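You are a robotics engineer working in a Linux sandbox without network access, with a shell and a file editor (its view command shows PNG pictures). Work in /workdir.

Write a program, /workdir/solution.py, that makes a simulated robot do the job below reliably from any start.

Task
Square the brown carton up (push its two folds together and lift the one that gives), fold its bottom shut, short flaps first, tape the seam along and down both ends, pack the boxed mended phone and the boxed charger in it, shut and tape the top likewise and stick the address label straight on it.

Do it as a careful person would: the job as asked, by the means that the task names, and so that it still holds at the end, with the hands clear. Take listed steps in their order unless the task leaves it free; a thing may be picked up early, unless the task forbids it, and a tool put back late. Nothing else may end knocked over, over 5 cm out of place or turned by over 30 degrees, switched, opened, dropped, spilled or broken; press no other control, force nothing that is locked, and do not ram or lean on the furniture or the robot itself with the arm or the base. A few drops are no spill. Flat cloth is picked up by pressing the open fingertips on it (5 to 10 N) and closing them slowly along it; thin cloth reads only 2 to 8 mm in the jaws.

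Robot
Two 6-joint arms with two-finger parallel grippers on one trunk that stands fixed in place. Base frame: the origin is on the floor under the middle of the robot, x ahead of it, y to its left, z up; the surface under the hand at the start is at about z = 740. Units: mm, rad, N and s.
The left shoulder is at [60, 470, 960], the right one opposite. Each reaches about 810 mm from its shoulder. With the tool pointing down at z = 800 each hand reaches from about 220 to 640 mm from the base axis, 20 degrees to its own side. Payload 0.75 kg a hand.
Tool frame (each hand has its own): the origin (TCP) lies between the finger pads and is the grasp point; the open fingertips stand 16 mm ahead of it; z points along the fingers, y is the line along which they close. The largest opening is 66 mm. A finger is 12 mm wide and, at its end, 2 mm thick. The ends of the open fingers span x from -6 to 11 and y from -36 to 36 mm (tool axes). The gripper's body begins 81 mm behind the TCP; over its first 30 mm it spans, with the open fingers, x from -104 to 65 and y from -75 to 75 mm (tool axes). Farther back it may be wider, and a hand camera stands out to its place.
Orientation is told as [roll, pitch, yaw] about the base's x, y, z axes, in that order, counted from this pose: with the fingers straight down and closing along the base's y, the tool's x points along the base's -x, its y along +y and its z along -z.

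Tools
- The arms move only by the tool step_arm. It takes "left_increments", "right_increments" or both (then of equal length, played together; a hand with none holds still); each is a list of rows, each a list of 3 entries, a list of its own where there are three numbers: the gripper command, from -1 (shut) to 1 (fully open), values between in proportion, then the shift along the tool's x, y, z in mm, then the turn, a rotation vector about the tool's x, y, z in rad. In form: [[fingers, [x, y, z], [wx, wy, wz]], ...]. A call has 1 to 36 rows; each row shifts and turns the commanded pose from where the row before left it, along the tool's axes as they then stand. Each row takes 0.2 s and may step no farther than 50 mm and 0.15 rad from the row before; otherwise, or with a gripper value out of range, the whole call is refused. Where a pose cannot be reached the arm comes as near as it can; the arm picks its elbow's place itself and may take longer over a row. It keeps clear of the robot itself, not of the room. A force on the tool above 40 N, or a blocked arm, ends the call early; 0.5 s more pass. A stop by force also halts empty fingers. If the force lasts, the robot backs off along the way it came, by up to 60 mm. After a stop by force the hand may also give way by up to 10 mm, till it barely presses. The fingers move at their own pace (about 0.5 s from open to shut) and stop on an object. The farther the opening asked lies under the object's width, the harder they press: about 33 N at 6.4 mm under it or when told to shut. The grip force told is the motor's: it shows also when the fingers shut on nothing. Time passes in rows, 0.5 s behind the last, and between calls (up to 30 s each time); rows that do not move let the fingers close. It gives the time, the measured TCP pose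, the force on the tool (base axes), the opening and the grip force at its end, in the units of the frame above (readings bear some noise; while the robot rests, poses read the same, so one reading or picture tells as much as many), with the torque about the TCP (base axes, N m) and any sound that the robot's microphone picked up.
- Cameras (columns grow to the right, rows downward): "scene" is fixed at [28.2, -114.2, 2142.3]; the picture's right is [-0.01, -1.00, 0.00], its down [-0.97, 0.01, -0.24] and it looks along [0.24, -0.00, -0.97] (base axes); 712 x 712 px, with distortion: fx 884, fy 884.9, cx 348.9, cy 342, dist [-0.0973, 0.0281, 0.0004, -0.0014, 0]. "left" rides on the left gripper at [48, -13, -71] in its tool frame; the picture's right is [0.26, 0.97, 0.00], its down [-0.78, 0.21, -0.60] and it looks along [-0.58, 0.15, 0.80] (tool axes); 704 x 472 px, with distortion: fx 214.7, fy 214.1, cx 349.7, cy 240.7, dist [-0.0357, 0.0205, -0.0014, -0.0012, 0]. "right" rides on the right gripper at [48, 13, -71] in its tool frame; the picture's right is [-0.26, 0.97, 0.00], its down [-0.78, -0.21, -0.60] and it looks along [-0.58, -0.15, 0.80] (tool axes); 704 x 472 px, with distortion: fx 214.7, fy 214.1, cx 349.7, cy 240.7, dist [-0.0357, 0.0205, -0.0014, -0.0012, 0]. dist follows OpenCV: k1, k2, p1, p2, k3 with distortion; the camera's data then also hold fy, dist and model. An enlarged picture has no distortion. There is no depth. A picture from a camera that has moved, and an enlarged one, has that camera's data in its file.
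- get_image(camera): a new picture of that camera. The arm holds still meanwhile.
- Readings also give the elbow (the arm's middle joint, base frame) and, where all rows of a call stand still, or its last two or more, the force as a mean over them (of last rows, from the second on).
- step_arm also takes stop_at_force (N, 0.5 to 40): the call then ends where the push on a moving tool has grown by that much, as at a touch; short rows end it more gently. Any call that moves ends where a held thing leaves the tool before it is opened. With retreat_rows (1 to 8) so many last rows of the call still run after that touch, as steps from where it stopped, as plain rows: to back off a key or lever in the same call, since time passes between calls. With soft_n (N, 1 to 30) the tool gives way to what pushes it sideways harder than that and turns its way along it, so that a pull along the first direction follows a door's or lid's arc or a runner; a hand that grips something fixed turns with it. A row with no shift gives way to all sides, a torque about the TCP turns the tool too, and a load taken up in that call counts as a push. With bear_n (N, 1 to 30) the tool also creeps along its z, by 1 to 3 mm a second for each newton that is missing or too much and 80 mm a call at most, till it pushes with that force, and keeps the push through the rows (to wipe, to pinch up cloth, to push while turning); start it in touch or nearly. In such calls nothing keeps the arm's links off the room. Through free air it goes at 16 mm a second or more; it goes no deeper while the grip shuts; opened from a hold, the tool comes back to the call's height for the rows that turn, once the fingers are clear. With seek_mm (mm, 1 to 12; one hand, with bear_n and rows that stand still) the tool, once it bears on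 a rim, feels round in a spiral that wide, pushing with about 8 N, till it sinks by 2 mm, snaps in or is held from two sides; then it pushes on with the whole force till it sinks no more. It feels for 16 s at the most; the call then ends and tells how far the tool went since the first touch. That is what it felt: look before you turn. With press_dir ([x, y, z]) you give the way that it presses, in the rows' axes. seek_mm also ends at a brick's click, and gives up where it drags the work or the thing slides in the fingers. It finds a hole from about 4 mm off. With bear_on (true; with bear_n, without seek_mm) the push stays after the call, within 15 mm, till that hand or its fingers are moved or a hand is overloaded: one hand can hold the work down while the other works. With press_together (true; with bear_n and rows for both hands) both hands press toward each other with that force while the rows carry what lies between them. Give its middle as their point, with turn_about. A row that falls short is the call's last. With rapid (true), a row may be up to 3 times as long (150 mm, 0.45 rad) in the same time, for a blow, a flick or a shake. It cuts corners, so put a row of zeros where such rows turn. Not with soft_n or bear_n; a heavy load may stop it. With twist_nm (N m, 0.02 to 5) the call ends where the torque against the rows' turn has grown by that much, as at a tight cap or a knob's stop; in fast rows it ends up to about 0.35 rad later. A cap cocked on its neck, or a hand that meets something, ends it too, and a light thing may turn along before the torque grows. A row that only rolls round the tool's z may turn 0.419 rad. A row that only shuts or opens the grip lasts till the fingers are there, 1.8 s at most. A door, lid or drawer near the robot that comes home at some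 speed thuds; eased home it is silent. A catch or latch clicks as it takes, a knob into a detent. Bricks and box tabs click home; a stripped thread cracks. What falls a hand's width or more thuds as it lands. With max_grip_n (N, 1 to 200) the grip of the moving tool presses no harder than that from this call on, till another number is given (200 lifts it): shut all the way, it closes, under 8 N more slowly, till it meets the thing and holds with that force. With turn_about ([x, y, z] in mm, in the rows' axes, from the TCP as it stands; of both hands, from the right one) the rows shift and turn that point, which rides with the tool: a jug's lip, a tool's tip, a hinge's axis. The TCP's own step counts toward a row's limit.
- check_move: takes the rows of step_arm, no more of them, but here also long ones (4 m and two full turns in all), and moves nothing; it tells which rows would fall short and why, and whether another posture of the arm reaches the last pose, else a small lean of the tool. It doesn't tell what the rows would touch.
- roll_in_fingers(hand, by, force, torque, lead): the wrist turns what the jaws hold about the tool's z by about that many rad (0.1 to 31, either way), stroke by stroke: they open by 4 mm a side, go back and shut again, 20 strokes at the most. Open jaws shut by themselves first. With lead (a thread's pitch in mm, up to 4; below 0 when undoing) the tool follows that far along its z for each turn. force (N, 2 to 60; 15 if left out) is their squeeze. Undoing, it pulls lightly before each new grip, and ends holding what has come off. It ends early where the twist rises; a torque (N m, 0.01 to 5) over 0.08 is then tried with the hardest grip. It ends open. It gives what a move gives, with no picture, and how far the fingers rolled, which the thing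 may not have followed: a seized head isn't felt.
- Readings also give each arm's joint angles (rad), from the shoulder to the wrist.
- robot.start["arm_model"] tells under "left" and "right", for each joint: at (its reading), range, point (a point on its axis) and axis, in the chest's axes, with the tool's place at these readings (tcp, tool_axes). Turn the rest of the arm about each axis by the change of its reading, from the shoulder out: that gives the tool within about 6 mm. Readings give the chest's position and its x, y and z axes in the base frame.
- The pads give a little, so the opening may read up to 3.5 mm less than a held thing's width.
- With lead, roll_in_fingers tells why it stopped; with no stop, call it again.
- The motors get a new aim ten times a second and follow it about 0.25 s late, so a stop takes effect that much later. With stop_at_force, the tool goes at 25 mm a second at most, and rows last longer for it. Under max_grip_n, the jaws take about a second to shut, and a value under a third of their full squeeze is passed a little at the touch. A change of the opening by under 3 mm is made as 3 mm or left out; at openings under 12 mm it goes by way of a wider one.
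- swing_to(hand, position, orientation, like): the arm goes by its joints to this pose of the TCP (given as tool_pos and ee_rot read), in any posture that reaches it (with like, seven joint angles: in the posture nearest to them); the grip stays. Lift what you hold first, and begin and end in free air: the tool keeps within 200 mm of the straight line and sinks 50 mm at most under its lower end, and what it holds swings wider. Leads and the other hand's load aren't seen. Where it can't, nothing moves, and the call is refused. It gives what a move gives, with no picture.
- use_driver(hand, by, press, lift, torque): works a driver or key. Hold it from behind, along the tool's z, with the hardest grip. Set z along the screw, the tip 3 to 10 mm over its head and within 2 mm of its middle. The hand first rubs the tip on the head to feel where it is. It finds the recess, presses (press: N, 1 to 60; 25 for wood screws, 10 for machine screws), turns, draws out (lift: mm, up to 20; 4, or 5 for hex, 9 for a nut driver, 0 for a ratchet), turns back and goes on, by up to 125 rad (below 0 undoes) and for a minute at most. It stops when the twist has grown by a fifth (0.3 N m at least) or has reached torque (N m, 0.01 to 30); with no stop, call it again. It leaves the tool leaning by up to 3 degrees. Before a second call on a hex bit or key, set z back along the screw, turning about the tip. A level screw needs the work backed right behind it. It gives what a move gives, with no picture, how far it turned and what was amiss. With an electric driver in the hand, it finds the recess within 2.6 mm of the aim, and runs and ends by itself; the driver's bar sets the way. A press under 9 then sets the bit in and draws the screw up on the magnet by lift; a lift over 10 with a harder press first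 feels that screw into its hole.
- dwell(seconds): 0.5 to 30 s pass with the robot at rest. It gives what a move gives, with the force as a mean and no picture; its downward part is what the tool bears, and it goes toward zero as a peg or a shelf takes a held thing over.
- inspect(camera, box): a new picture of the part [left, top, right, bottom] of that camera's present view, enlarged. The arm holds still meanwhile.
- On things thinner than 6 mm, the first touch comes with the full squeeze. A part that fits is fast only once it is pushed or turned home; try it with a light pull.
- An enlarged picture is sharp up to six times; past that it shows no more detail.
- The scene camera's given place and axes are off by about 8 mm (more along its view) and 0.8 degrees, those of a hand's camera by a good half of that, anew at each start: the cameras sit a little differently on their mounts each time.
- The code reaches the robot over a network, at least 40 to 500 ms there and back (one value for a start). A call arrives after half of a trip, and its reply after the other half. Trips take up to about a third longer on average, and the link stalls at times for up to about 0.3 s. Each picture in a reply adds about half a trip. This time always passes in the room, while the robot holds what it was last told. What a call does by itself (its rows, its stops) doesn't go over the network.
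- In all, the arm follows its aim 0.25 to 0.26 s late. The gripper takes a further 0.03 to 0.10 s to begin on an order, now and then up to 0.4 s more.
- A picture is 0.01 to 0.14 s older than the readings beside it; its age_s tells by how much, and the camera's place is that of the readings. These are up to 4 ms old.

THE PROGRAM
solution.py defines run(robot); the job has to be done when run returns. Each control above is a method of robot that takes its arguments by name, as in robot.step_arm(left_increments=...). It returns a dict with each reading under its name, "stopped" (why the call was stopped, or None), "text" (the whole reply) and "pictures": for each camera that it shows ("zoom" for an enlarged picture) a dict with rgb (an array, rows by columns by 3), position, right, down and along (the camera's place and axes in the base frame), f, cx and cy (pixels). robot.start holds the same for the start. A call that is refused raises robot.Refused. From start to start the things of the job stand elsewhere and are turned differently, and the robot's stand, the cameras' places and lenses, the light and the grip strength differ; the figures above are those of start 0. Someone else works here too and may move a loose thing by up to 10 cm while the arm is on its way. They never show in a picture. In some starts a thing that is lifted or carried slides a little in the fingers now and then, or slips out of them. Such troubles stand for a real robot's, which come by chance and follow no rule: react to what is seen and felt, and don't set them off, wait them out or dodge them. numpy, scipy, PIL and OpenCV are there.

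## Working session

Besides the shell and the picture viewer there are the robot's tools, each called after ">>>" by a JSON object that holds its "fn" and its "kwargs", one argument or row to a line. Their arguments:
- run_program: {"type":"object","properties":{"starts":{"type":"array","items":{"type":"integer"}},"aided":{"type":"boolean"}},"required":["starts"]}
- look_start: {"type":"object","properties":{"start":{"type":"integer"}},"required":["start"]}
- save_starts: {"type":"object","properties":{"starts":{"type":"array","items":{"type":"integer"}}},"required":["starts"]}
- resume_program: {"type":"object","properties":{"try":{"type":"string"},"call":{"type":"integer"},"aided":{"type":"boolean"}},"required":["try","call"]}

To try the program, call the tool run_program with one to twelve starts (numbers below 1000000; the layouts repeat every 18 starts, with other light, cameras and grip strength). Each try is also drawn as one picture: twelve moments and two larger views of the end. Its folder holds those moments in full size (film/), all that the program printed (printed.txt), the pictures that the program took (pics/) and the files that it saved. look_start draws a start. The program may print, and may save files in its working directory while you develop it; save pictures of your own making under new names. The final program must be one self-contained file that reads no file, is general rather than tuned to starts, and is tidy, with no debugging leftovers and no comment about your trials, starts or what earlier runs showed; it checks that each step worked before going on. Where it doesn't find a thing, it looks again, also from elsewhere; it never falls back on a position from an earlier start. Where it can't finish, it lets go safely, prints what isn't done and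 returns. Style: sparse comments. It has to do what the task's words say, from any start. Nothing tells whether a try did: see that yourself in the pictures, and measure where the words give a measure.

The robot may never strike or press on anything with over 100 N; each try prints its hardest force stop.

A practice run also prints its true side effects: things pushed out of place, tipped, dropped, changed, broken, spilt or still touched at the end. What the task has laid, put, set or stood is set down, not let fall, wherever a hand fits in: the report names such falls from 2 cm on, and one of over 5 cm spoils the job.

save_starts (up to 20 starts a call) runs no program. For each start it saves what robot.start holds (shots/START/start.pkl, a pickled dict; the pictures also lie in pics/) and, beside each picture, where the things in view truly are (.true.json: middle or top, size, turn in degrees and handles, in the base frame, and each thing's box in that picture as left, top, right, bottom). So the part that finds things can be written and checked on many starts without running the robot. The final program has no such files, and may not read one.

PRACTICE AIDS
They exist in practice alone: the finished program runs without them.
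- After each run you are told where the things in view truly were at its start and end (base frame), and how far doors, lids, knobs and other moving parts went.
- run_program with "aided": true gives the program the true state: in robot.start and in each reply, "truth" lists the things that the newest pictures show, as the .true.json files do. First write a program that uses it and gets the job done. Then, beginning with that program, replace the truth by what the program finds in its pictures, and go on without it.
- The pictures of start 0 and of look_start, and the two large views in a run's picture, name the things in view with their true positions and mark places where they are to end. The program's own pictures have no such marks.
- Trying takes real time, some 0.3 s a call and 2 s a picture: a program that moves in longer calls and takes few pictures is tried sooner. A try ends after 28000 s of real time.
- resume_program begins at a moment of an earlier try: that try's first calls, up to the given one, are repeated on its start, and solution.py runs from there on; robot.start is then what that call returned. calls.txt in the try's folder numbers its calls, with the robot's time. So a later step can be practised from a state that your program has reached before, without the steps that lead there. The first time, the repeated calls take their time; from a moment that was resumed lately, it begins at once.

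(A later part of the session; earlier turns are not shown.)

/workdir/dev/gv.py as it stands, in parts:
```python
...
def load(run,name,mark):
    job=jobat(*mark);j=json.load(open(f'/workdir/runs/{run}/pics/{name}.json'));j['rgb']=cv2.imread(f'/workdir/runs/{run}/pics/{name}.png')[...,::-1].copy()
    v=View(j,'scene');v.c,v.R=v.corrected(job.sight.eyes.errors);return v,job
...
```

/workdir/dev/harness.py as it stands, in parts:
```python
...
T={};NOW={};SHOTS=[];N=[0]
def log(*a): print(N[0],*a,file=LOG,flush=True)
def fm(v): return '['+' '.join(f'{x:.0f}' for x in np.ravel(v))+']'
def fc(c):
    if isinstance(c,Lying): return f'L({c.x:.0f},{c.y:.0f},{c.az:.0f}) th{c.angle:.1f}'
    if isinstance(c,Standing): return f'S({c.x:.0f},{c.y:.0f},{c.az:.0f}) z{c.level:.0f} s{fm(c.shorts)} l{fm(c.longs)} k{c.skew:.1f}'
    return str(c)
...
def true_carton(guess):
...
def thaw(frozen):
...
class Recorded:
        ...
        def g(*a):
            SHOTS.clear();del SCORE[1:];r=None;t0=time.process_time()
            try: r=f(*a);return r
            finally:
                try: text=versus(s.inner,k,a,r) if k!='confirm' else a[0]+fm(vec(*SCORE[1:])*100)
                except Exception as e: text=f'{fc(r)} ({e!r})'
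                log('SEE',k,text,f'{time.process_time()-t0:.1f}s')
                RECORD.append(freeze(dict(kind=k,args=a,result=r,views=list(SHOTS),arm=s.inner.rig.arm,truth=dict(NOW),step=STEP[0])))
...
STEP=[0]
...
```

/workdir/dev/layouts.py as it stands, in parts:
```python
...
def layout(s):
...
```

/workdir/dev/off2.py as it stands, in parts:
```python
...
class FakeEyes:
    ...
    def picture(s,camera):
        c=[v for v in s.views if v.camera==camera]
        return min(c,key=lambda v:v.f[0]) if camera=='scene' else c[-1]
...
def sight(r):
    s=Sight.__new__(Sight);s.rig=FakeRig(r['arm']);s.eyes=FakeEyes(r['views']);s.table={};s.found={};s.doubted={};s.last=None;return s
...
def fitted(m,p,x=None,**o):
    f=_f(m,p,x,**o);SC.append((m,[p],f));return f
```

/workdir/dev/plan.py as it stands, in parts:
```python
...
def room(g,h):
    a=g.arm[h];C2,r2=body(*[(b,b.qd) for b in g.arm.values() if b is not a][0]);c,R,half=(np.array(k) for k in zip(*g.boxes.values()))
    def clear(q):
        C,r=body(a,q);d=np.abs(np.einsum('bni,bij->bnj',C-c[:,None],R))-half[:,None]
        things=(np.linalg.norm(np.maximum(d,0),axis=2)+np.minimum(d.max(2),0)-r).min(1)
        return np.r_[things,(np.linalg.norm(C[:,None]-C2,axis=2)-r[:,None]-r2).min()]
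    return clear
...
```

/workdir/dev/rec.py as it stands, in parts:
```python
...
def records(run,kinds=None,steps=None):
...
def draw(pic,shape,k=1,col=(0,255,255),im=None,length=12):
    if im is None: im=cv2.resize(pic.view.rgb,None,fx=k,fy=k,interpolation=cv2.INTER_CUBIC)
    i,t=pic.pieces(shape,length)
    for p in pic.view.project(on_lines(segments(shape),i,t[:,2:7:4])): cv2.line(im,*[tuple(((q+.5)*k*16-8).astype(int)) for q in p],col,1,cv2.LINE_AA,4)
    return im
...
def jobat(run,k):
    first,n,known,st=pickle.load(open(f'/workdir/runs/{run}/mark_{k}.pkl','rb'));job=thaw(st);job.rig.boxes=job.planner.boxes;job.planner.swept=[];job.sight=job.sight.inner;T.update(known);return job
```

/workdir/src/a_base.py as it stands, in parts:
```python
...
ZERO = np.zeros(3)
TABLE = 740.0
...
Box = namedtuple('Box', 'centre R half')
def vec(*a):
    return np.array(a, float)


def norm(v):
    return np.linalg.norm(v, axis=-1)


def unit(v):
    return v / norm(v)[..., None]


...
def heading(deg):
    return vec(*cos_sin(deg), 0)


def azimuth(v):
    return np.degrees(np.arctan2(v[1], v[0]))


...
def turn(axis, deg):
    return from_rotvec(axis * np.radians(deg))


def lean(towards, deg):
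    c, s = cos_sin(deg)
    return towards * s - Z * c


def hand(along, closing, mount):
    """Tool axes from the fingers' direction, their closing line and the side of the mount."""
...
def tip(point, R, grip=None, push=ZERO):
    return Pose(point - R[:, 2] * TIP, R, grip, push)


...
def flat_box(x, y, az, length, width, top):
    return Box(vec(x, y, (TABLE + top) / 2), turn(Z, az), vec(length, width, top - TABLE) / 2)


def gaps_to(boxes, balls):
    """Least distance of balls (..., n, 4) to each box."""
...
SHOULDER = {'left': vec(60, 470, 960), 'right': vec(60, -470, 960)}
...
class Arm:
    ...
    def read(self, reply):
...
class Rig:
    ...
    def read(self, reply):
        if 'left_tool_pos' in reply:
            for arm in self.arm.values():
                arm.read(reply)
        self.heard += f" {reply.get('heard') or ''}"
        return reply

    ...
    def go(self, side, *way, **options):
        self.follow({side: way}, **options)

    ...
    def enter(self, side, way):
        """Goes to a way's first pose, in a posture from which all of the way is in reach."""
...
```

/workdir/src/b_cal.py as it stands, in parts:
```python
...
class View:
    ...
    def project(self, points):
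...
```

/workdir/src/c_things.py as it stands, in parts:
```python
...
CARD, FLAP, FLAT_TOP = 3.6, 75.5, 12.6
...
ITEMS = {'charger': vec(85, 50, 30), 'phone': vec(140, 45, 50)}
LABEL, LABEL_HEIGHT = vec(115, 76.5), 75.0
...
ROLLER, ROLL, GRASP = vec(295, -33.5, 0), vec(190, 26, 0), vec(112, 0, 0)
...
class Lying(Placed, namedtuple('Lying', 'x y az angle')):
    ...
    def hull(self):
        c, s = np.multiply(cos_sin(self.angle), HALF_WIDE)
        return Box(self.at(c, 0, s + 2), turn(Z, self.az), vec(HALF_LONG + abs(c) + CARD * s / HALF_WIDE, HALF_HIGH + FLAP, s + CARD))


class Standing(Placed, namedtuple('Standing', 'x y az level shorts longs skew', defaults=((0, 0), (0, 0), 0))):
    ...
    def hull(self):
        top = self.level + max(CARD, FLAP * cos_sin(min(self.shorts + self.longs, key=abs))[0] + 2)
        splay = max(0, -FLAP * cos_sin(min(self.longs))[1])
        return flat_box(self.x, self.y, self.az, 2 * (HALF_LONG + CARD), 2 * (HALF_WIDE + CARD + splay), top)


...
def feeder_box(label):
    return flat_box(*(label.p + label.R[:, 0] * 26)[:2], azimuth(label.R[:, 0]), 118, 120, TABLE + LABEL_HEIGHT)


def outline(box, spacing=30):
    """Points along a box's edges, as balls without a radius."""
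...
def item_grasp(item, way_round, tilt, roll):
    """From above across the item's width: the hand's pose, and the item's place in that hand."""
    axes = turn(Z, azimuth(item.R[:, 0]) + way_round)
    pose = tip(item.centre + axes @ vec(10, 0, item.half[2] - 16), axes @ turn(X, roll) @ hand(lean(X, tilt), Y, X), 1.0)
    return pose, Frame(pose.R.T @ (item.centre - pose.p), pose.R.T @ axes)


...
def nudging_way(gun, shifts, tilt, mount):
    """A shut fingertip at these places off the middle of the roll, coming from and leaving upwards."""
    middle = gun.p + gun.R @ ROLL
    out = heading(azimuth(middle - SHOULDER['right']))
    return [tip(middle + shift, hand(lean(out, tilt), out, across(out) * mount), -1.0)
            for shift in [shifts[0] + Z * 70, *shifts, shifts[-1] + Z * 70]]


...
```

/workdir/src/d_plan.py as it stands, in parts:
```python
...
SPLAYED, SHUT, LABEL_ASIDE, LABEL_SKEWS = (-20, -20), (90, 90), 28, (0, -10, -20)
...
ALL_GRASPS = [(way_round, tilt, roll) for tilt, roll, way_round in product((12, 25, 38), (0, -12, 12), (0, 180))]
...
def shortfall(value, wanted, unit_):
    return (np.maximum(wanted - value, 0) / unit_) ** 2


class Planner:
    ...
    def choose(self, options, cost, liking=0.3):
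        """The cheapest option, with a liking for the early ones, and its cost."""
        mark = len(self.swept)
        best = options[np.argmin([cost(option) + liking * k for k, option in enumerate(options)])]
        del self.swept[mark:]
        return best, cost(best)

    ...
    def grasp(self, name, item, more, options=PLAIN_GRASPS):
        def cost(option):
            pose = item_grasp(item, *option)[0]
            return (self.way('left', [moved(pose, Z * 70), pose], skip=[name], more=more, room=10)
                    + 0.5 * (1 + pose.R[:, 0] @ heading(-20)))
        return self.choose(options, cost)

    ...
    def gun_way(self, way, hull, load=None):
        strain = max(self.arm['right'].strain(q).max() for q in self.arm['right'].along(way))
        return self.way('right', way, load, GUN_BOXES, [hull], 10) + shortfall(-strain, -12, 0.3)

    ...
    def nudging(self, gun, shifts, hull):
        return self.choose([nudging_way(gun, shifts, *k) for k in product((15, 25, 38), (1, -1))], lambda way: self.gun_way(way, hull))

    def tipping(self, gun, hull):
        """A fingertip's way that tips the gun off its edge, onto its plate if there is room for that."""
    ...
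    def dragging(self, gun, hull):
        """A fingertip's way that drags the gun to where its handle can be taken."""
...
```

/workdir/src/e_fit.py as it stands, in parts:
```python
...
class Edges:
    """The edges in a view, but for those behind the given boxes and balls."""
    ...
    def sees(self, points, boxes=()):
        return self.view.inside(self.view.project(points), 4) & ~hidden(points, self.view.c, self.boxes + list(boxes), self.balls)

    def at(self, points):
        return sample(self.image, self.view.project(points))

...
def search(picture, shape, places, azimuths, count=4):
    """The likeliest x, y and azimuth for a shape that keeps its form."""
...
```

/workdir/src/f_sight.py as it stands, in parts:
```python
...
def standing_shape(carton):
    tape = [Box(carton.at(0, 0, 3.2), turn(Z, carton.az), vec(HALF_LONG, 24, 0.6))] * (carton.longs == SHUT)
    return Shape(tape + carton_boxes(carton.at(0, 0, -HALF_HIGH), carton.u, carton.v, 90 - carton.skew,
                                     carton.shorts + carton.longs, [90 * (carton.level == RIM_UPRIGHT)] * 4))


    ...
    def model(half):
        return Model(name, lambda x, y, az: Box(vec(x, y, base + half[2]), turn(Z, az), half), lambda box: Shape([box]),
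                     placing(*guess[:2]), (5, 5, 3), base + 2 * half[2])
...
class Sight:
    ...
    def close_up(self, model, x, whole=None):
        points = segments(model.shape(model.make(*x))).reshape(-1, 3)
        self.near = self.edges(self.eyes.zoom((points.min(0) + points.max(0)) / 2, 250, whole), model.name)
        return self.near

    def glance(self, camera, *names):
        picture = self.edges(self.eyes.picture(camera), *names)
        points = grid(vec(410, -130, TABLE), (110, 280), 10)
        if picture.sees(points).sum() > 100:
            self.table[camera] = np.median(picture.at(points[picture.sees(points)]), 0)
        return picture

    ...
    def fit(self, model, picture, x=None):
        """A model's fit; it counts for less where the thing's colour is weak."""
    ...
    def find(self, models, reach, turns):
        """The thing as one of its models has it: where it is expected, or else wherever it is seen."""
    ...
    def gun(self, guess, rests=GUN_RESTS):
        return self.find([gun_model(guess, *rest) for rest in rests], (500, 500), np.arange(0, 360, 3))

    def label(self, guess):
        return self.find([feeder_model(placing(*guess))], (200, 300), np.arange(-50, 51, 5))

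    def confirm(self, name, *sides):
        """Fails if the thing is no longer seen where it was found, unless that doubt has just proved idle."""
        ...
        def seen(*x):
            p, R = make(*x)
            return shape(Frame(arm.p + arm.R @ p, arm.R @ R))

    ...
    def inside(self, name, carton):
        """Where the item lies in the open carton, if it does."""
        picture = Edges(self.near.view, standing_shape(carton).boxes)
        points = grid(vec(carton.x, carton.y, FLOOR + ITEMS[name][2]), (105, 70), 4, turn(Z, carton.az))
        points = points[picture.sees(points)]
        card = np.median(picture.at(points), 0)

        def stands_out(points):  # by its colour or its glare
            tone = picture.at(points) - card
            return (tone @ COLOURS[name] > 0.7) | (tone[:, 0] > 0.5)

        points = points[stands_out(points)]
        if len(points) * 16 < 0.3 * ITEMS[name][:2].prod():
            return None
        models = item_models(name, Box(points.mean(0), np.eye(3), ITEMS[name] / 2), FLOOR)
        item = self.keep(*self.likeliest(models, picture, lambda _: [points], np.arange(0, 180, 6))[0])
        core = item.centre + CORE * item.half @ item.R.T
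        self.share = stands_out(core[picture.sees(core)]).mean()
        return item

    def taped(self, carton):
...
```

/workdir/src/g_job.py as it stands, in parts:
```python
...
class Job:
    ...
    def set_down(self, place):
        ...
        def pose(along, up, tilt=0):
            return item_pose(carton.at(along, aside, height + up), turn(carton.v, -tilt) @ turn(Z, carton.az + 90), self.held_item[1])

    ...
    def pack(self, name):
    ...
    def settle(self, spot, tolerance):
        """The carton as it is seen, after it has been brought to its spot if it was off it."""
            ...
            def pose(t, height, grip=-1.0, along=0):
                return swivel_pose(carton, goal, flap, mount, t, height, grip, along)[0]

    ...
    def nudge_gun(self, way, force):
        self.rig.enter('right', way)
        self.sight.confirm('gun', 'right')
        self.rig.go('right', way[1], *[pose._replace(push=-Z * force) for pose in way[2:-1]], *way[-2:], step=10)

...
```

```bash
cd /workdir && python3 - <<'E'
import sys
sys.path.insert(0,'dev'); from sub import sub
sub("""        self.share = stands_out(core[picture.sees(core)]).mean()
        return item
""","""        return item if stands_out(core[picture.sees(core)]).mean() > 0.85 else None
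""")
E
grep -B7 -A70 -m1 "FAILED" runs/095_start21/log.txt | grep -v "^[0-9]* step.* l\[" | cut -c1-150 | awk 'NR<=12 || /SEE|FAILED/'; echo; grep -A200 "STEP 7" runs/095_start28/log.txt | grep -B6 -A75 -m1 "FAILED"  | cut -c1-150 | awk 'NR<=10 || /SEE|FAILED/'
```

```text
295 step 4 t648 r[360 -203 1229] e[-2 1 -1] F[-5 -1 -6] Ty0.21 g23.3  
296 step 4 t650 r[472 -263 1218] e[-1 -1 -1] F[-6 -1 -6] Ty0.15 g21.8  
297 step 2 t651 r[520 -308 1202] e[-2 -1 -2] F[-7 1 -6] Ty0.11 g21.8  
298 step 3 t652 r[520 -309 1113] e[-3 -1 -2] F[0 0 -2] Ty0.20 g21.8  
300 SEE held_gun [-12 -0 -1 0 1 2] sc0.68 true[-12 -5 -6 0 1 2] roller err[5 1 1] 0.4s
301 step 4 t656 r[504 -324 1082] e[-4 1 -3] F[1 0 -2] Ty0.18 g21.8  
302 step 4 t658 r[485 -345 1041] e[20 -31 -28] F[-2 -0 -0] Ty-0.02 g0.0 thud, thud stopped in row 4 (right hand): the held thing left the tool; the co
302 FAILED stopped in row 4 (right hand): the held thing left the tool; the commanded pose is now the measured one check:332<play:360<play:2407<follow
306 step 10 t666 r[486 -346 1122] e[1 -0 1] F[1 -2 -3] Ty0.02 g0.0  
309 step 16 t677 r[227 -571 1146] e[-0 -0 1] F[2 -1 3] Ty0.08 g0.0  
311 SEE carton S(402,-161,-3) z916 s[90 90] l[90 90] k2.2 sc0.62 err[4 2 -0] true k2.3 0.2s
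311 SEE taped True 0.0s
314 SEE gun [336 -587 786] 178 n0 t1 sc0.37 true[534 -337 1038] -14 tilt89 9.0s
317 SEE confirm gun[35] 0.0s
323 SEE gun [333 -587 786] 178 n0 t1 sc0.37 true[694 -618 767] 154 tilt176 8.8s
326 SEE confirm gun[38] 0.0s
357 SEE gun None 36.7s
357 FAILED the gun was not found find:1613<gun:1667<g:2494<find_gun:2144<restore_gun:2155<<lambda>:1769<step:2517
363 SEE gun [333 -587 786] 178 n0 t1 sc0.37 true[694 -618 767] 154 tilt176 8.8s
367 SEE confirm gun[38] 0.0s
378 SEE gun [516 -589 790] 2 n0 t-1 sc0.36 true[694 -618 767] 154 tilt176 21.4s
383 SEE confirm gun[23 15] 0.1s
383 FAILED the gun may have been moved confirm:1682<g:2494<nudge_gun:2170<restore_gun:2159<<lambda>:1769<step:2517
389 SEE gun [333 -588 786] 178 n0 t1 sc0.37 true[694 -618 767] 154 tilt176 9.0s
392 SEE confirm gun[37] 0.0s
398 SEE gun [325 -574 790] 173 n0 t-1 sc0.36 true[694 -618 767] 154 tilt176 8.9s
401 SEE confirm gun[34] 0.0s
407 SEE gun [325 -574 790] 173 n0 t-1 sc0.37 true[694 -618 767] 154 tilt176 9.0s
410 SEE confirm gun[37] 0.0s
441 SEE gun None 37.2s
441 FAILED the gun was not found find:1613<gun:1667<g:2494<find_gun:2144<restore_gun:2155<<lambda>:1769<step:2517

336 SEE held_gun [-16 -1 6 -0 1 5] sc0.68 true[-12 -3 6 0 1 6] roller err[4 -2 -4] 0.4s
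337 step 4 t707 r[349 -434 1087] e[-4 2 -2] F[2 -0 -2] Ty0.24 g22.6  
338 step 4 t708 r[329 -455 1040] e[-6 2 -4] F[1 0 -2] Ty0.25 g22.6  
339 step 4 t710 r[323 -477 989] e[-4 -2 -3] F[-4 2 -2] Ty0.28 g22.6  
340 step 4 t711 r[323 -496 939] e[2 -0 3] F[-3 3 2] Ty0.00 g16.5  
341 step 4 t713 r[324 -498 937] e[3 -2 1] F[-1 1 -1] Ty-0.04 g0.0  stopped in row 1 (right hand): the held thing left the tool; the commanded pose is 
341 FAILED stopped in row 1 (right hand): the held thing left the tool; the commanded pose is now the measured one check:332<play:360<play:2407<follow
343 step 9 t716 l[354 -80 1017] e[1 -0 1] F[-5 6 -2] Ty-0.07 g66.1  
345 step 9 t720 r[323 -498 1018] e[-0 0 1] F[0 -0 -3] Ty-0.02 g0.0  
346 step 28 t726 l[232 567 1141] e[1 0 -2] F[3 1 3] Ty-0.11 g66.1  
350 SEE carton S(378,-146,0) z916 s[90 90] l[90 90] k2.5 sc0.58 err[5 -3 -1] true k2.5 0.2s
350 SEE taped True 0.0s
353 SEE gun [350 -458 786] -32 n0 t1 sc0.48 true[347 -456 786] -31 tilt90 4.7s
356 SEE confirm gun[48] 0.0s
362 SEE gun [370 -418 786] -17 n0 t1 sc0.46 true[367 -416 786] -16 tilt90 8.0s
365 SEE confirm gun[53] 0.0s
371 SEE gun [350 -466 786] -33 n0 t1 sc0.48 true[348 -464 786] -33 tilt90 4.6s
374 SEE confirm gun[49] 0.0s
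380 SEE gun [371 -427 786] -18 n0 t1 sc0.46 true[368 -424 786] -17 tilt90 7.8s
383 SEE confirm gun[51] 0.0s
389 SEE gun [350 -475 786] -35 n0 t1 sc0.47 true[348 -473 786] -35 tilt90 5.2s
392 SEE confirm gun[48] 0.1s
393 FAILED the tape gun could not be brought to its place restore_gun:2166<<lambda>:1769<step:2517
399 SEE gun [373 -436 786] -20 n0 t1 sc0.45 true[370 -434 786] -19 tilt90 7.5s
402 SEE confirm gun[50] 0.0s
408 SEE gun [351 -483 786] -37 n0 t1 sc0.49 true[348 -482 786] -36 tilt90 5.0s
411 SEE confirm gun[50] 0.0s
417 SEE gun [374 -444 786] -21 n0 t1 sc0.46 true[372 -442 786] -20 tilt90 4.9s
420 SEE confirm gun[49] 0.0s
426 SEE gun [350 -490 786] -38 n0 t1 sc0.48 true[349 -490 786] -37 tilt90 4.8s
429 SEE confirm gun[51] 0.0s
435 SEE gun [377 -453 786] -23 n0 t1 sc0.44 true[374 -451 786] -22 tilt90 6.8s
438 SEE confirm gun[42] 0.0s
439 FAILED the tape gun could not be brought to its place restore_gun:2166<<lambda>:1769<step:2517
445 SEE gun [388 -416 786] -10 n0 t1 sc0.48 true[386 -414 786] -9 tilt90 6.8s
448 SEE confirm gun[50] 0.0s
454 SEE gun [375 -467 786] -27 n0 t1 sc0.44 true[373 -465 786] -26 tilt90 7.0s
457 SEE confirm gun[46] 0.0s
463 SEE gun [391 -425 786] -11 n0 t1 sc0.48 true[388 -423 786] -10 tilt90 7.6s
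466 SEE confirm gun[50] 0.0s
```

View /workdir/runs/095_start21/film.png

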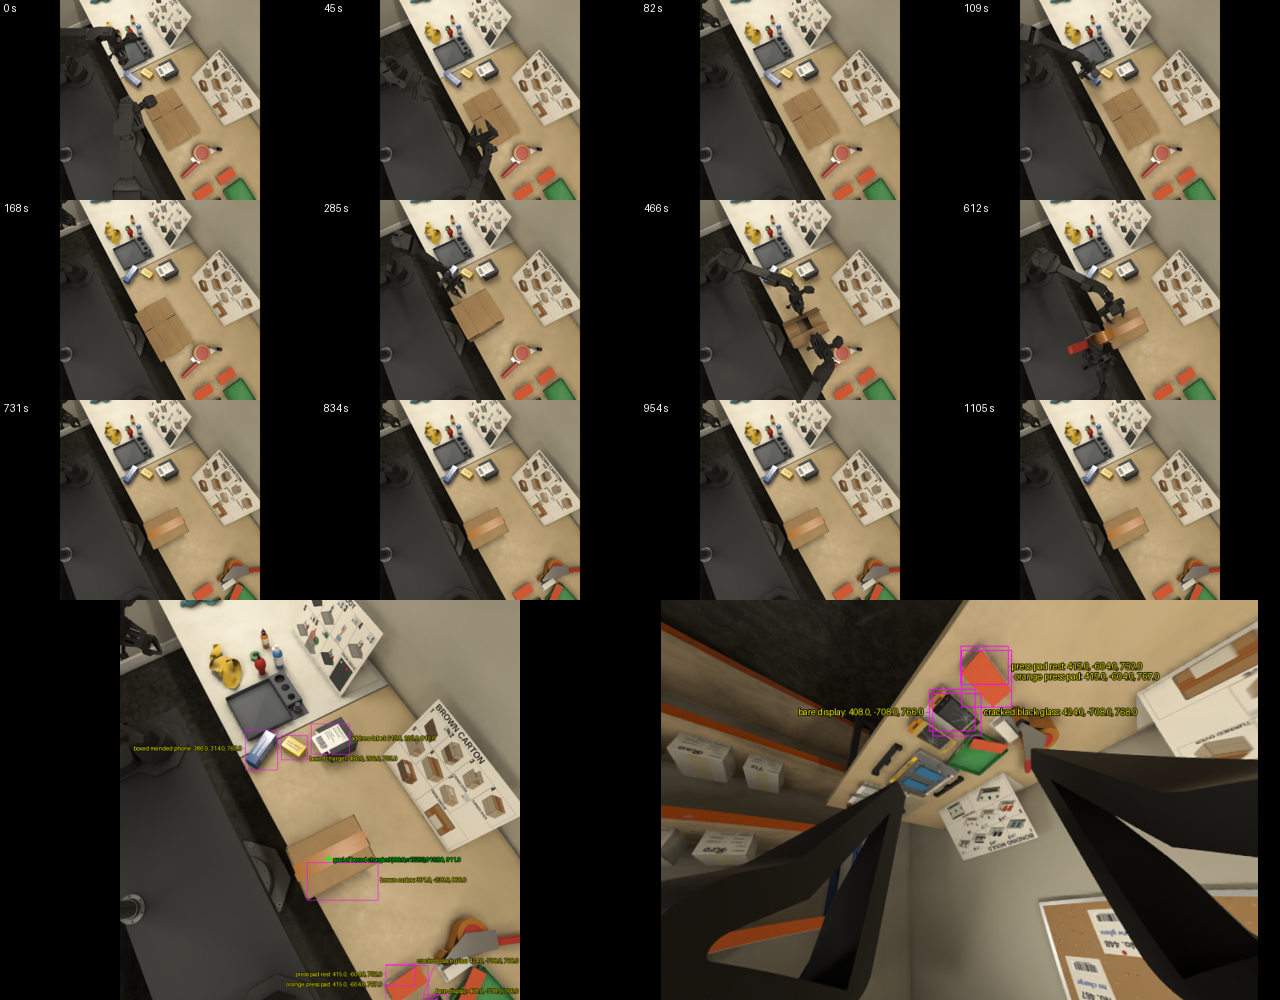

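```bash
cd /workdir && cat > dev/slips.py <<'E'
import re,glob
for f in sorted(glob.glob('/workdir/runs/0[6-9]*/log.txt')+glob.glob('/workdir/runs/1*/log.txt')):
    L=open(f).read().split('\n');step='?';out=[]
    for i,l in enumerate(L):
        m=re.search(r'==== STEP (\d+)',l)
        if m: step=m.group(1);n=0
        if 'FAILED' in l and ('held thing' in l or 'slipped' in l):
            p=next(x for x in L[i-1::-1] if ' step ' in x);m=re.search(r't(\d+) (\w\[.*?\])',p)
            where=[w.split(':')[0] for w in l.split()[-1].split('<')];where=[w for w in where if w not in('check','play','follow','go','step','glide','travel','<lambda>','both')]
            out.append(f"s{step} {m.group(2)} {'<'.join(where[:3])}")
    steps=re.findall(r'==== STEP (\d+)',' '.join(L))
    if out: print(f.split('/')[-2].replace('_start','.'),f'[{steps[0]}-{steps[-1]}]',' | '.join(out))
E
python3 dev/slips.py
```

```text
065.8 [0-17] s1 l[380 84 821] pick<clear_away<make_room | s16 r[383 -580 855] take_gun<tape
070.5 [7-7] s7 r[404 -465 871] take_gun<tape
075.3 [0-7] s7 r[516 -314 1120] swing<enter<return_gun
077.0 [0-7] s7 r[389 -443 919] return_gun<tape<
078.0 [7-7] s7 r[389 -438 934] return_gun<tape<tape
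080.0 [7-7] s7 r[382 -483 849] take_gun<tape<
085.4 [7-7] s7 r[443 -550 1295] enter<hang<tape
087.3 [0-19] s7 r[489 -408 894] return_gun<tape<
087.5 [0-19] s7 r[395 -467 873] take_gun<lay_tape<tape
089.17 [4-19] s13 l[272 190 815] check_grip<pick<pack
095.20 [0-1] s1 l[427 241 810] enter<set_down<clear_away
095.21 [0-8] s7 r[485 -345 1041] return_gun<tape<
095.28 [0-8] s7 r[324 -498 937] return_gun<tape<
```

```bash
cd /workdir && cat > dev/conf.py <<'E'
import re,glob
for f in sorted(glob.glob('/workdir/runs/0[7-9]*/log.txt')+glob.glob('/workdir/runs/1*/log.txt')):
    L=open(f).read().split('\n');out=[]
    for i,l in enumerate(L):
        if 'may have been moved' in l or 'was not gripped' in l or 'was moved' in l:
            c=next(x for x in L[i::-1] if 'SEE confirm' in x);name=re.search(r'confirm ([a-z]+)',c).group(1)
            pat='SEE item '+name if name in('phone','charger') else 'SEE '+name
            try:
                a,b=[re.search(r'[\[(](-?\d+)[ ,](-?\d+)',next(x for x in LL if pat in x)).groups() for LL in (L[i::-1],L[i:])]
                out.append(f"{c.split('confirm ')[1].rsplit(' ',1)[0]}{'!' if 'gripped' in l else ''} d{int(b[0])-int(a[0])},{int(b[1])-int(a[1])}")
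            except Exception: pass
    if out: print(f.split('/')[-2].replace('_start','.'),' | '.join(out),end=' || ')
E
python3 dev/conf.py
```

```text
075.9 carton[38] d-1,0 || 077.11 charger[42 51]! d6,-17 || 077.12 charger[42 38] d0,0 || 084.12 charger[43 37] d-1,0 | carton[78] d0,-8 | phone[66]! d60,-22 || 084.2 phone[10 10] d3,-87 || 086.4 gun[11 12] d170,-34 || 087.3 phone[49 47] d0,0 || 087.6 phone[50]! d-23,-11 | phone[31 68]! d0,0 || 087.8 charger[46 46] d0,0 || 089.17 phone[38 14] d0,0 || 091.19 charger[0 72]! d3,19 || 091.26 charger[44 44] d0,0 | carton[31] d0,0 | carton[22] d6,0 || 091.8 charger[49 45] d0,0 || 095.20 charger[0 54] d0,0 | charger[0 59] d0,0 || 095.21 gun[23 15] d-183,1 || 095.22 charger[44 43] d0,0 || 095.23 charger[47 74]! d-40,47 || 095.27 charger[32 41] d0,0 | charger[39 46] d0,0 || 095.28 charger[38 74]! d19,11 || 
```

```bash
cd /workdir && python3 - <<'E'
import sys
sys.path.insert(0,'dev'); from sub import sub
sub("""            fit = self.fit(model, self.close_up(model, model.x) if camera == 'scene' else self.glance(camera, name))
            if fit.score > min(0.5, 0.8 * score) and norm(fit.x[:2] - model.x[:2]) < 7:""",
"""            fit = fitted(model, self.close_up(model, model.x) if camera == 'scene' else self.glance(camera, name))
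            if fit.score > 0.55 * score and norm(fit.x[:2] - model.x[:2]) < 7:""")
sub("return self.nudging(gun, [side * 58 + Z * 28, Z * 25 - side * 18], hull)","return self.nudging(gun, [side * 58 - Z * 3, Z * 42, Z * 44 - side * 26], hull)")
sub("TRIES = 4","TRIES = 6")
E
cd dev; cat > t8.py <<'E'
exec(open('off2.py').read())
for run in sorted(glob.glob('../runs/09[15]_*')+glob.glob('../runs/087_*')):
    name=run.split('/')[-1];job=jobat(name,1);out=[]
    rs=records(name,kinds=('item','confirm'),steps=(1,12,13));seen=set()
    for i,r in enumerate(rs):
        if r['kind']=='item':
            job.rig.boxes[r['args'][0]]=r['result'];continue
        nm=r['args'][0]
        if nm not in ITEMS: continue
        it=job.rig.boxes[nm];key=(nm,*np.round(it.centre/5))
        if key in seen: continue
        seen.add(key);hull=job.rig.hull if r['step']==1 else job.spots.pack.hull()
        if r['step']==13: job.rig.boxes.pop('charger',None)
        a=job.planner.grasp(nm,it,[hull],ALL_GRASPS);b=job.planner.grasp(nm,it,[hull],[g for g in ALL_GRASPS if not g[2]])
        out.append(f"{r['step']}{nm[0]} {a[1]:.1f}"+(f"{a[0]} / {b[1]:.1f}{b[0]}" if a[0]!=b[0] else '' if a[0][1]==12 else str(a[0])))
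    print(name,' | '.join(out))
E
python3 t8.py
```

```text
087_start0 1p 0.3 | 12c 0.1 | 13p 0.0
087_start10 1p 0.0 | 1c 0.0 | 12c 0.0 | 13p 0.2
087_start17 1p 0.7 | 1c 0.0 | 12c 0.0 | 13p 0.0
087_start3 1p 0.2 | 12c 0.2 | 13p 0.2
087_start5 1c 0.3 | 12c 0.1 | 13p 0.0
087_start6 1p 0.0 | 1p 5.4(0, 12, -12) / 18.0(0, 12, 0) | 1p 22.7(180, 12, -12) / 35.1(180, 12, 0)
087_start8 1p 0.1 | 1c 0.0
091_start18 1p 0.3 | 12c 0.1 | 13p 0.1
091_start19 1c 0.0 | 1c 0.0 | 12c 0.0 | 13p 0.2
091_start24 1p 0.0 | 12c 0.0(0, 12, -12) / 4.3(0, 12, 0) | 13p 0.0
091_start26 1p 0.1 | 1c 0.0
091_start6 1p 0.0 | 1c 0.0 | 12c 0.0 | 13p 0.0
091_start8 1p 0.1 | 1c 0.0 | 12c 0.9 | 13p 0.0 | 13p 0.0
095_start20 1p 0.3(180, 12, -12) / 4.5(0, 12, 0) | 1c 0.8(0, 12, -12) / 2.5(180, 12, 0) | 1c 1.0(0, 12, -12) / 6.6(180, 12, 0)
095_start21 1p 0.2
095_start22 1c 0.7 | 12c 0.5 | 13p 0.3
095_start23 1c 0.3 | 1c 0.5 | 12c 0.0 | 13p 0.0
095_start25 1p 0.6 | 1c 0.7(0, 12, -12) / 2.9(0, 12, 0)
095_start27 1p 0.2 | 1c 0.3 | 12c 0.1
095_start28 1p 0.0 | 1c 0.0 | 1c 0.0
095_start29 1p 0.1 | 12c 0.8 | 13p 0.2
```

```bash
cd /workdir && python3 - <<'E'
import sys
sys.path.insert(0,'dev'); from sub import sub
sub("flat_box(*(label.p + label.R[:, 0] * 26)[:2], azimuth(label.R[:, 0]), 118, 120, TABLE + LABEL_HEIGHT)","flat_box(*(label.p + label.R[:, 0] * 26)[:2], azimuth(label.R[:, 0]), 118, 120, TABLE + LABEL_HEIGHT)")
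sub('''def feeder_box(label):
    return flat_box(*(label.p + label.R[:, 0] * 26)[:2], azimuth(label.R[:, 0]), 118, 120, TABLE + LABEL_HEIGHT)
''','''def feeder_boxes(label):
    return {'feeder': flat_box(*(label.p + label.R[:, 0] * 26)[:2], azimuth(label.R[:, 0]), 118, 120, label.p[2]),
            'label': Box(label.p - Z * 2, label.R, vec(*LABEL / 2 - 4, 2))}
''')
sub("rig.boxes['feeder'] = feeder_box(label)","rig.boxes.update(feeder_boxes(label))",all=True)
sub("'label': ('feeder',)}","'label': FEEDER_BOXES}")
sub("skip=['feeder'])","skip=FEEDER_BOXES)")
sub("LABEL, LABEL_HEIGHT = vec(115, 76.5), 75.0","LABEL, LABEL_HEIGHT, FEEDER_BOXES = vec(115, 76.5), 75.0, ('feeder', 'label')")
sub("def item_grasp(item, way_round, tilt, roll):","def item_grasp(item, way_round, tilt):")
sub("axes @ turn(X, roll) @ hand(lean(X, tilt), Y, X), 1.0)","axes @ hand(lean(X, tilt), Y, X), 1.0)")
sub("""PLAIN_GRASPS = [(0, 12, 0), (180, 12, 0)]
ALL_GRASPS = [(way_round, tilt, roll) for tilt, roll, way_round in product((12, 25, 38), (0, -12, 12), (0, 180))]
""","""ALL_GRASPS = [(way_round, tilt) for tilt in (12, 25, 38) for way_round in (0, 180)]
PLAIN_GRASPS = ALL_GRASPS[:2]
""")
sub("[(k, self.grasp[1], 0) for k in (0, 180)]","[(k, self.grasp[1]) for k in (0, 180)]")
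sub('''def nudging_way(gun, shifts, tilt, mount):
    """A shut fingertip at these places off the middle of the roll, coming from and leaving upwards."""
    middle = gun.p + gun.R @ ROLL
    out = heading(azimuth(middle - SHOULDER['right']))
    return [tip(middle + shift, hand''','''def nudging_way(side, point, shifts, tilt, mount):
    """A shut fingertip at these places off a point, coming from and leaving upwards."""
    out = heading(azimuth(point - SHOULDER[side]))
    return [tip(point + shift, hand''')
sub("""        return self.choose([nudging_way(gun, shifts, *k) for k in product((15, 25, 38), (1, -1))], lambda way: self.gun_way(way, hull))
""","""        return self.choose([nudging_way('right', gun.p + gun.R @ ROLL, shifts, *k) for k in product((15, 25, 38), (1, -1))],
                           lambda way: self.gun_way(way, hull))
""")
sub('''    def parking(self, name, item, carton):''','''    def pulling(self, name, item, hull):
        """A fingertip's way that drags the item to where the fingers have room to take it."""
        others = [box for other, box in self.boxes.items() if other != name] + [hull]

        def way(shift):
            top = item.centre + Z * item.half[2] - unit(shift) * 6
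            return self.choose([nudging_way('left', top, [Z * 8, ZERO, shift], *k) for k in product((15, 0, 28), (1, -1))],
                               lambda way: self.way('left', way, skip=[name], more=[hull], room=10))

        def cost(shift):
            midway, place = (item._replace(centre=item.centre + shift * t) for t in (0.5, 1))
            gaps = np.r_[gaps_to(others, outline(midway, 15)), gaps_to(others, outline(place, 15)) - 8, gaps_to([place], self.layout.clutter) + 8]
            return way(shift)[1] + shortfall(gaps, 0, 4).sum() + self.grasp(name, place, [hull])[1]
        return way(self.choose([heading(az) * far for far in (25, 45, 70) for az in range(0, 360, 30)], cost, 0.02)[0])[0]

    def parking(self, name, item, carton):''')
sub('''    def nudge_gun(self, way, force):
        self.rig.enter('right', way)
        self.sight.confirm('gun', 'right')
        self.rig.go('right', way[1], *[pose._replace(push=-Z * force) for pose in way[2:-1]], *way[-2:], step=10)

''','')
sub("self.nudge_gun(planner.tipping(gun, rig.hull), 0)","self.nudge('right', 'gun', planner.tipping(gun, rig.hull), 0)")
sub("self.nudge_gun(planner.dragging(gun, rig.hull), 10)","self.nudge('right', 'gun', planner.dragging(gun, rig.hull), 10)")
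sub('''    def pick(self, name, item, around, hover=70, lift=30):''','''    def nudge(self, side, name, way, force):
        self.rig.enter(side, way)
        self.sight.confirm(name, side)
        self.rig.go(side, way[1], *[pose._replace(push=-Z * force) for pose in way[2:-1]], *way[-2:], step=10)

    def fetch(self, name, item):
        """Takes an item from the table, after dragging it clear if the fingers have no room."""
        for _ in range(2):
            if self.planner.grasp(name, item, [self.rig.hull], ALL_GRASPS)[1] > 3:
                self.nudge('left', name, self.planner.pulling(name, item, self.rig.hull), 9)
                item = self.find(name)
        self.pick(name, item, [self.rig.hull])

    def pick(self, name, item, around, hover=70, lift=30):''')
sub("""                self.pick(name, item, [self.rig.hull])
                self.set_down(place)""","""                self.fetch(name, item)
                self.set_down(place)""")
sub("self.pick(name, self.find(name), [rig.hull])","self.fetch(name, self.find(name))")
sub("""        flat = self.settle(self.spots.flat, 12)
        if flat.angle < 84:
""","""        flat = self.settle(self.spots.flat, 12)
        if flat.angle < self.planner.layout.flat.angle + 2.5:
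            flat = flat._replace(angle=FLAT_ANGLE)
        if flat.angle < 84:
""")
sub("if flat.angle < 4:","if flat.angle == FLAT_ANGLE:")
sub("CARD, FLAP, FLAT_TOP = 3.6, 75.5, 12.6","CARD, FLAP, FLAT_TOP, FLAT_ANGLE = 3.6, 75.5, 12.6, 2")
E
sed -n '/^def gaps_to/,/^$/p' src/a_base.py; grep -n "Lying(.*, 2)\|(2, -20" src/*.py | cut -c1-120;  grep "STEP 10" -A32 runs/095_start23/log.txt | cut -c1-190
```

```text
def gaps_to(boxes, balls):
    """Least distance of balls (..., n, 4) to each box."""
    out = []
    for box in boxes:
        d = np.abs((balls[..., :3] - box.centre) @ box.R) - box.half
        out.append((norm(np.maximum(d, 0)) + np.minimum(d.max(-1), 0) - balls[..., 3]).min(-1))
    return np.stack(out, -1)

src/d_plan.py:10:PREFERRED = Spots(Lying(365, -120, -90, 2), Standing(380, -110, -90, RIM_ON_FLAPS), Standing(375, -150,
src/d_plan.py:60:        return self.choose((1, -1), lambda mount: self.ways([fold_poses(flat, *k, mount) for k in [(2, 
src/f_sight.py:255:        flat = self.last = self.find([carton_model(Lying(400, -100, -90, 2))], (190, 220), np.arange(
378 ==== STEP 10 spread the top flaps
379 SEE carton S(373,-70,2) z842 s[-1 1] l[0 0] k-2.4 sc0.72 err[4 -1 -1] true k-2.5 0.8s
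380 step 26 t733 l[371 -4 979] e[2 -1 2] F[-6 6 -1] Ty0.03 g42.7  
382 step 18 t738 r[376 -136 978] e[1 1 1] F[-4 -3 -1] Ty0.06 g43.0  
384 SEE confirm carton[72] 0.1s
385 step 7 t741 l[370 -20 911] e[-0 -1 2] F[1 -1 1] Ty0.10 g42.7 r[373 -120 909] e[-2 1 -0] F[1 1 2] Ty0.11 g43.0  
386 step 12 t744 l[364 42 904] e[-3 -9 10] F[6 -13 4] Ty0.11 g42.7 r[376 -183 903] e[-2 8 9] F[4 8 5] Ty0.18 g43.0  
387 step 8 t746 l[371 6 951] e[2 -1 -1] F[6 -8 0] Ty0.08 g42.7 r[376 -146 952] e[0 1 -0] F[5 4 0] Ty0.11 g43.0  
388 step 25 t752 l[226 572 1142] e[0 -0 1] F[3 0 3] Ty-0.13 g42.7  
390 step 18 t757 r[221 -573 1144] e[-0 1 2] F[3 -1 4] Ty-0.12 g43.0  
392 SEE carton S(371,-69,3) z842 s[-1 2] l[3 -16] k-2.6 sc0.68 err[4 -1 -0] true k-2.5 0.8s
392 FAILED a long flap did not stay open spread:2138<step:2517
393 SEE carton S(370,-69,3) z842 s[-0 1] l[4 -16] k-2.7 sc0.67 err[3 -1 -0] true k-2.5 0.8s
394 step 26 t765 l[364 -4 977] e[-3 -2 -0] F[-4 7 -2] Ty0.04 g42.7  
396 step 18 t770 r[374 -136 979] e[1 -1 2] F[-5 -3 -1] Ty0.07 g43.0  
398 SEE confirm carton[69] 0.1s
399 step 7 t773 l[367 -19 910] e[-0 -1 1] F[2 -2 2] Ty0.05 g42.7 r[373 -118 909] e[1 1 -0] F[2 0 1] Ty0.11 g43.0  
400 step 12 t776 l[362 43 903] e[-2 -9 10] F[5 -12 4] Ty0.07 g42.7 r[375 -182 902] e[-1 7 9] F[5 8 4] Ty0.14 g43.0  
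401 step 8 t778 l[367 8 952] e[1 -0 -0] F[6 -8 1] Ty0.05 g42.7 r[376 -146 954] e[2 -1 2] F[5 4 1] Ty0.12 g43.0  
402 step 25 t784 l[225 572 1143] e[-1 -1 2] F[3 1 4] Ty-0.15 g42.7  
404 step 18 t789 r[221 -572 1142] e[-0 1 1] F[2 -2 3] Ty-0.14 g43.0  
406 SEE carton S(370,-69,3) z842 s[0 1] l[-20 -18] k-2.3 sc0.61 err[3 -2 -1] true k-2.5 0.9s
406 DONE S(370,-69,3) z842 s[0 1] l[-20 -18] k-2.3
406 ==== STEP 11 turn it for packing
407 SEE carton S(370,-69,3) z842 s[0 1] l[-20 -18] k-2.2 sc0.61 err[3 -2 -1] true k-2.5 0.8s
408 step 1 t793 l[224 572 1140] e[-1 -1 -0] F[-1 1 0] Ty0.03 g32.9  
409 step 31 t799 l[363 44 962] e[0 -2 -0] F[-4 6 -1] Ty0.03 g32.9  
411 SEE confirm carton[61] 0.1s
412 step 3 t802 l[363 27 907] e[-1 -1 2] F[2 -1 2] Ty0.10 g32.9  
413 step 1 t804 l[362 26 905] e[-2 -1 -1] F[-2 4 2] Ty-0.21 g2.6  
414 step 22 t809 l[233 1 906] e[-0 1 -0] F[-1 8 -1] Ty0.06 g2.6  
415 step 1 t810 l[233 1 906] e[-0 1 -0] F[0 -1 -0] Ty0.03 g32.6  
416 step 2 t811 l[216 -1 962] e[2 -1 -2] F[-0 0 -4] Ty-0.05 g32.6  
```

```bash
cd /workdir/dev && cat > t9.py <<'E'
exec(open('off2.py').read())
import sys
bad=[]
for run in sorted(glob.glob('../runs/09[15]_*')+glob.glob('../runs/087_*')):
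    name=run.split('/')[-1];T.clear();out=[]
    for f in pickle.load(open(run+'/record.pkl','rb')):
        r=thaw(f);T.update(r['truth'])
        if r['kind']=='carton' and isinstance(r['result'],Standing) and r['result'].longs!=SHUT:
            NOW.clear();NOW.update(r['truth'])
            try: t=true_carton(r['result'])
            except Exception: continue
            c=r['result'];e=vec(*c.shorts,*c.longs)-vec(*t.shorts,*t.longs)
            if abs(e).max()>7: out.append(f"s{r['step']}#{r['views'][-1].n} {fm(c.shorts+c.longs)} true {fm(t.shorts+t.longs)}")
    if out: print(name,' | '.join(out))
E
python3 t9.py
```

```text
Traceback (most recent call last):
  File "/workdir/dev/t9.py", line 12, in <module>
    c=r['result'];e=vec(*c.shorts,*c.longs)-vec(*t.shorts,*t.longs)
                                                 ^^^^^^^^
AttributeError: 'Lying' object has no attribute 'shorts'
```

```bash
cd /workdir/dev && sed -i 's/            c=r\[.result.\];e=/            if isinstance(t,Lying): continue\n&/' t9.py && python3 t9.py
```

```text
(no output)
```

```bash
cd /workdir/dev && cat > t7.py <<'E'
exec(open('off2.py').read())
rs=records('095_start23',kinds=('carton',),steps=(10,));ims=[]
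for r in rs[1::2]:
    print(fc(r['result']),{k:v['now'] for k,v in r['truth'].items() if 'flap' in k})
    v=r['views'][-1];im=draw(Edges(v),standing_shape(r['result']),1);c=v.project(r['result'].at(0)).astype(int)
    ims+=[v.rgb[c[1]-220:c[1]+220,c[0]-250:c[0]+250],im[c[1]-220:c[1]+220,c[0]-250:c[0]+250]]
cv2.imwrite('../pics/m.png',np.vstack([np.hstack(ims[:2]),np.hstack(ims[2:])])[...,::-1])
E
python3 t7.py
```

```text
S(371,-69,3) z842 s[-1 2] l[3 -16] k-2.6 {}
S(370,-69,3) z842 s[0 1] l[-20 -18] k-2.3 {}
```

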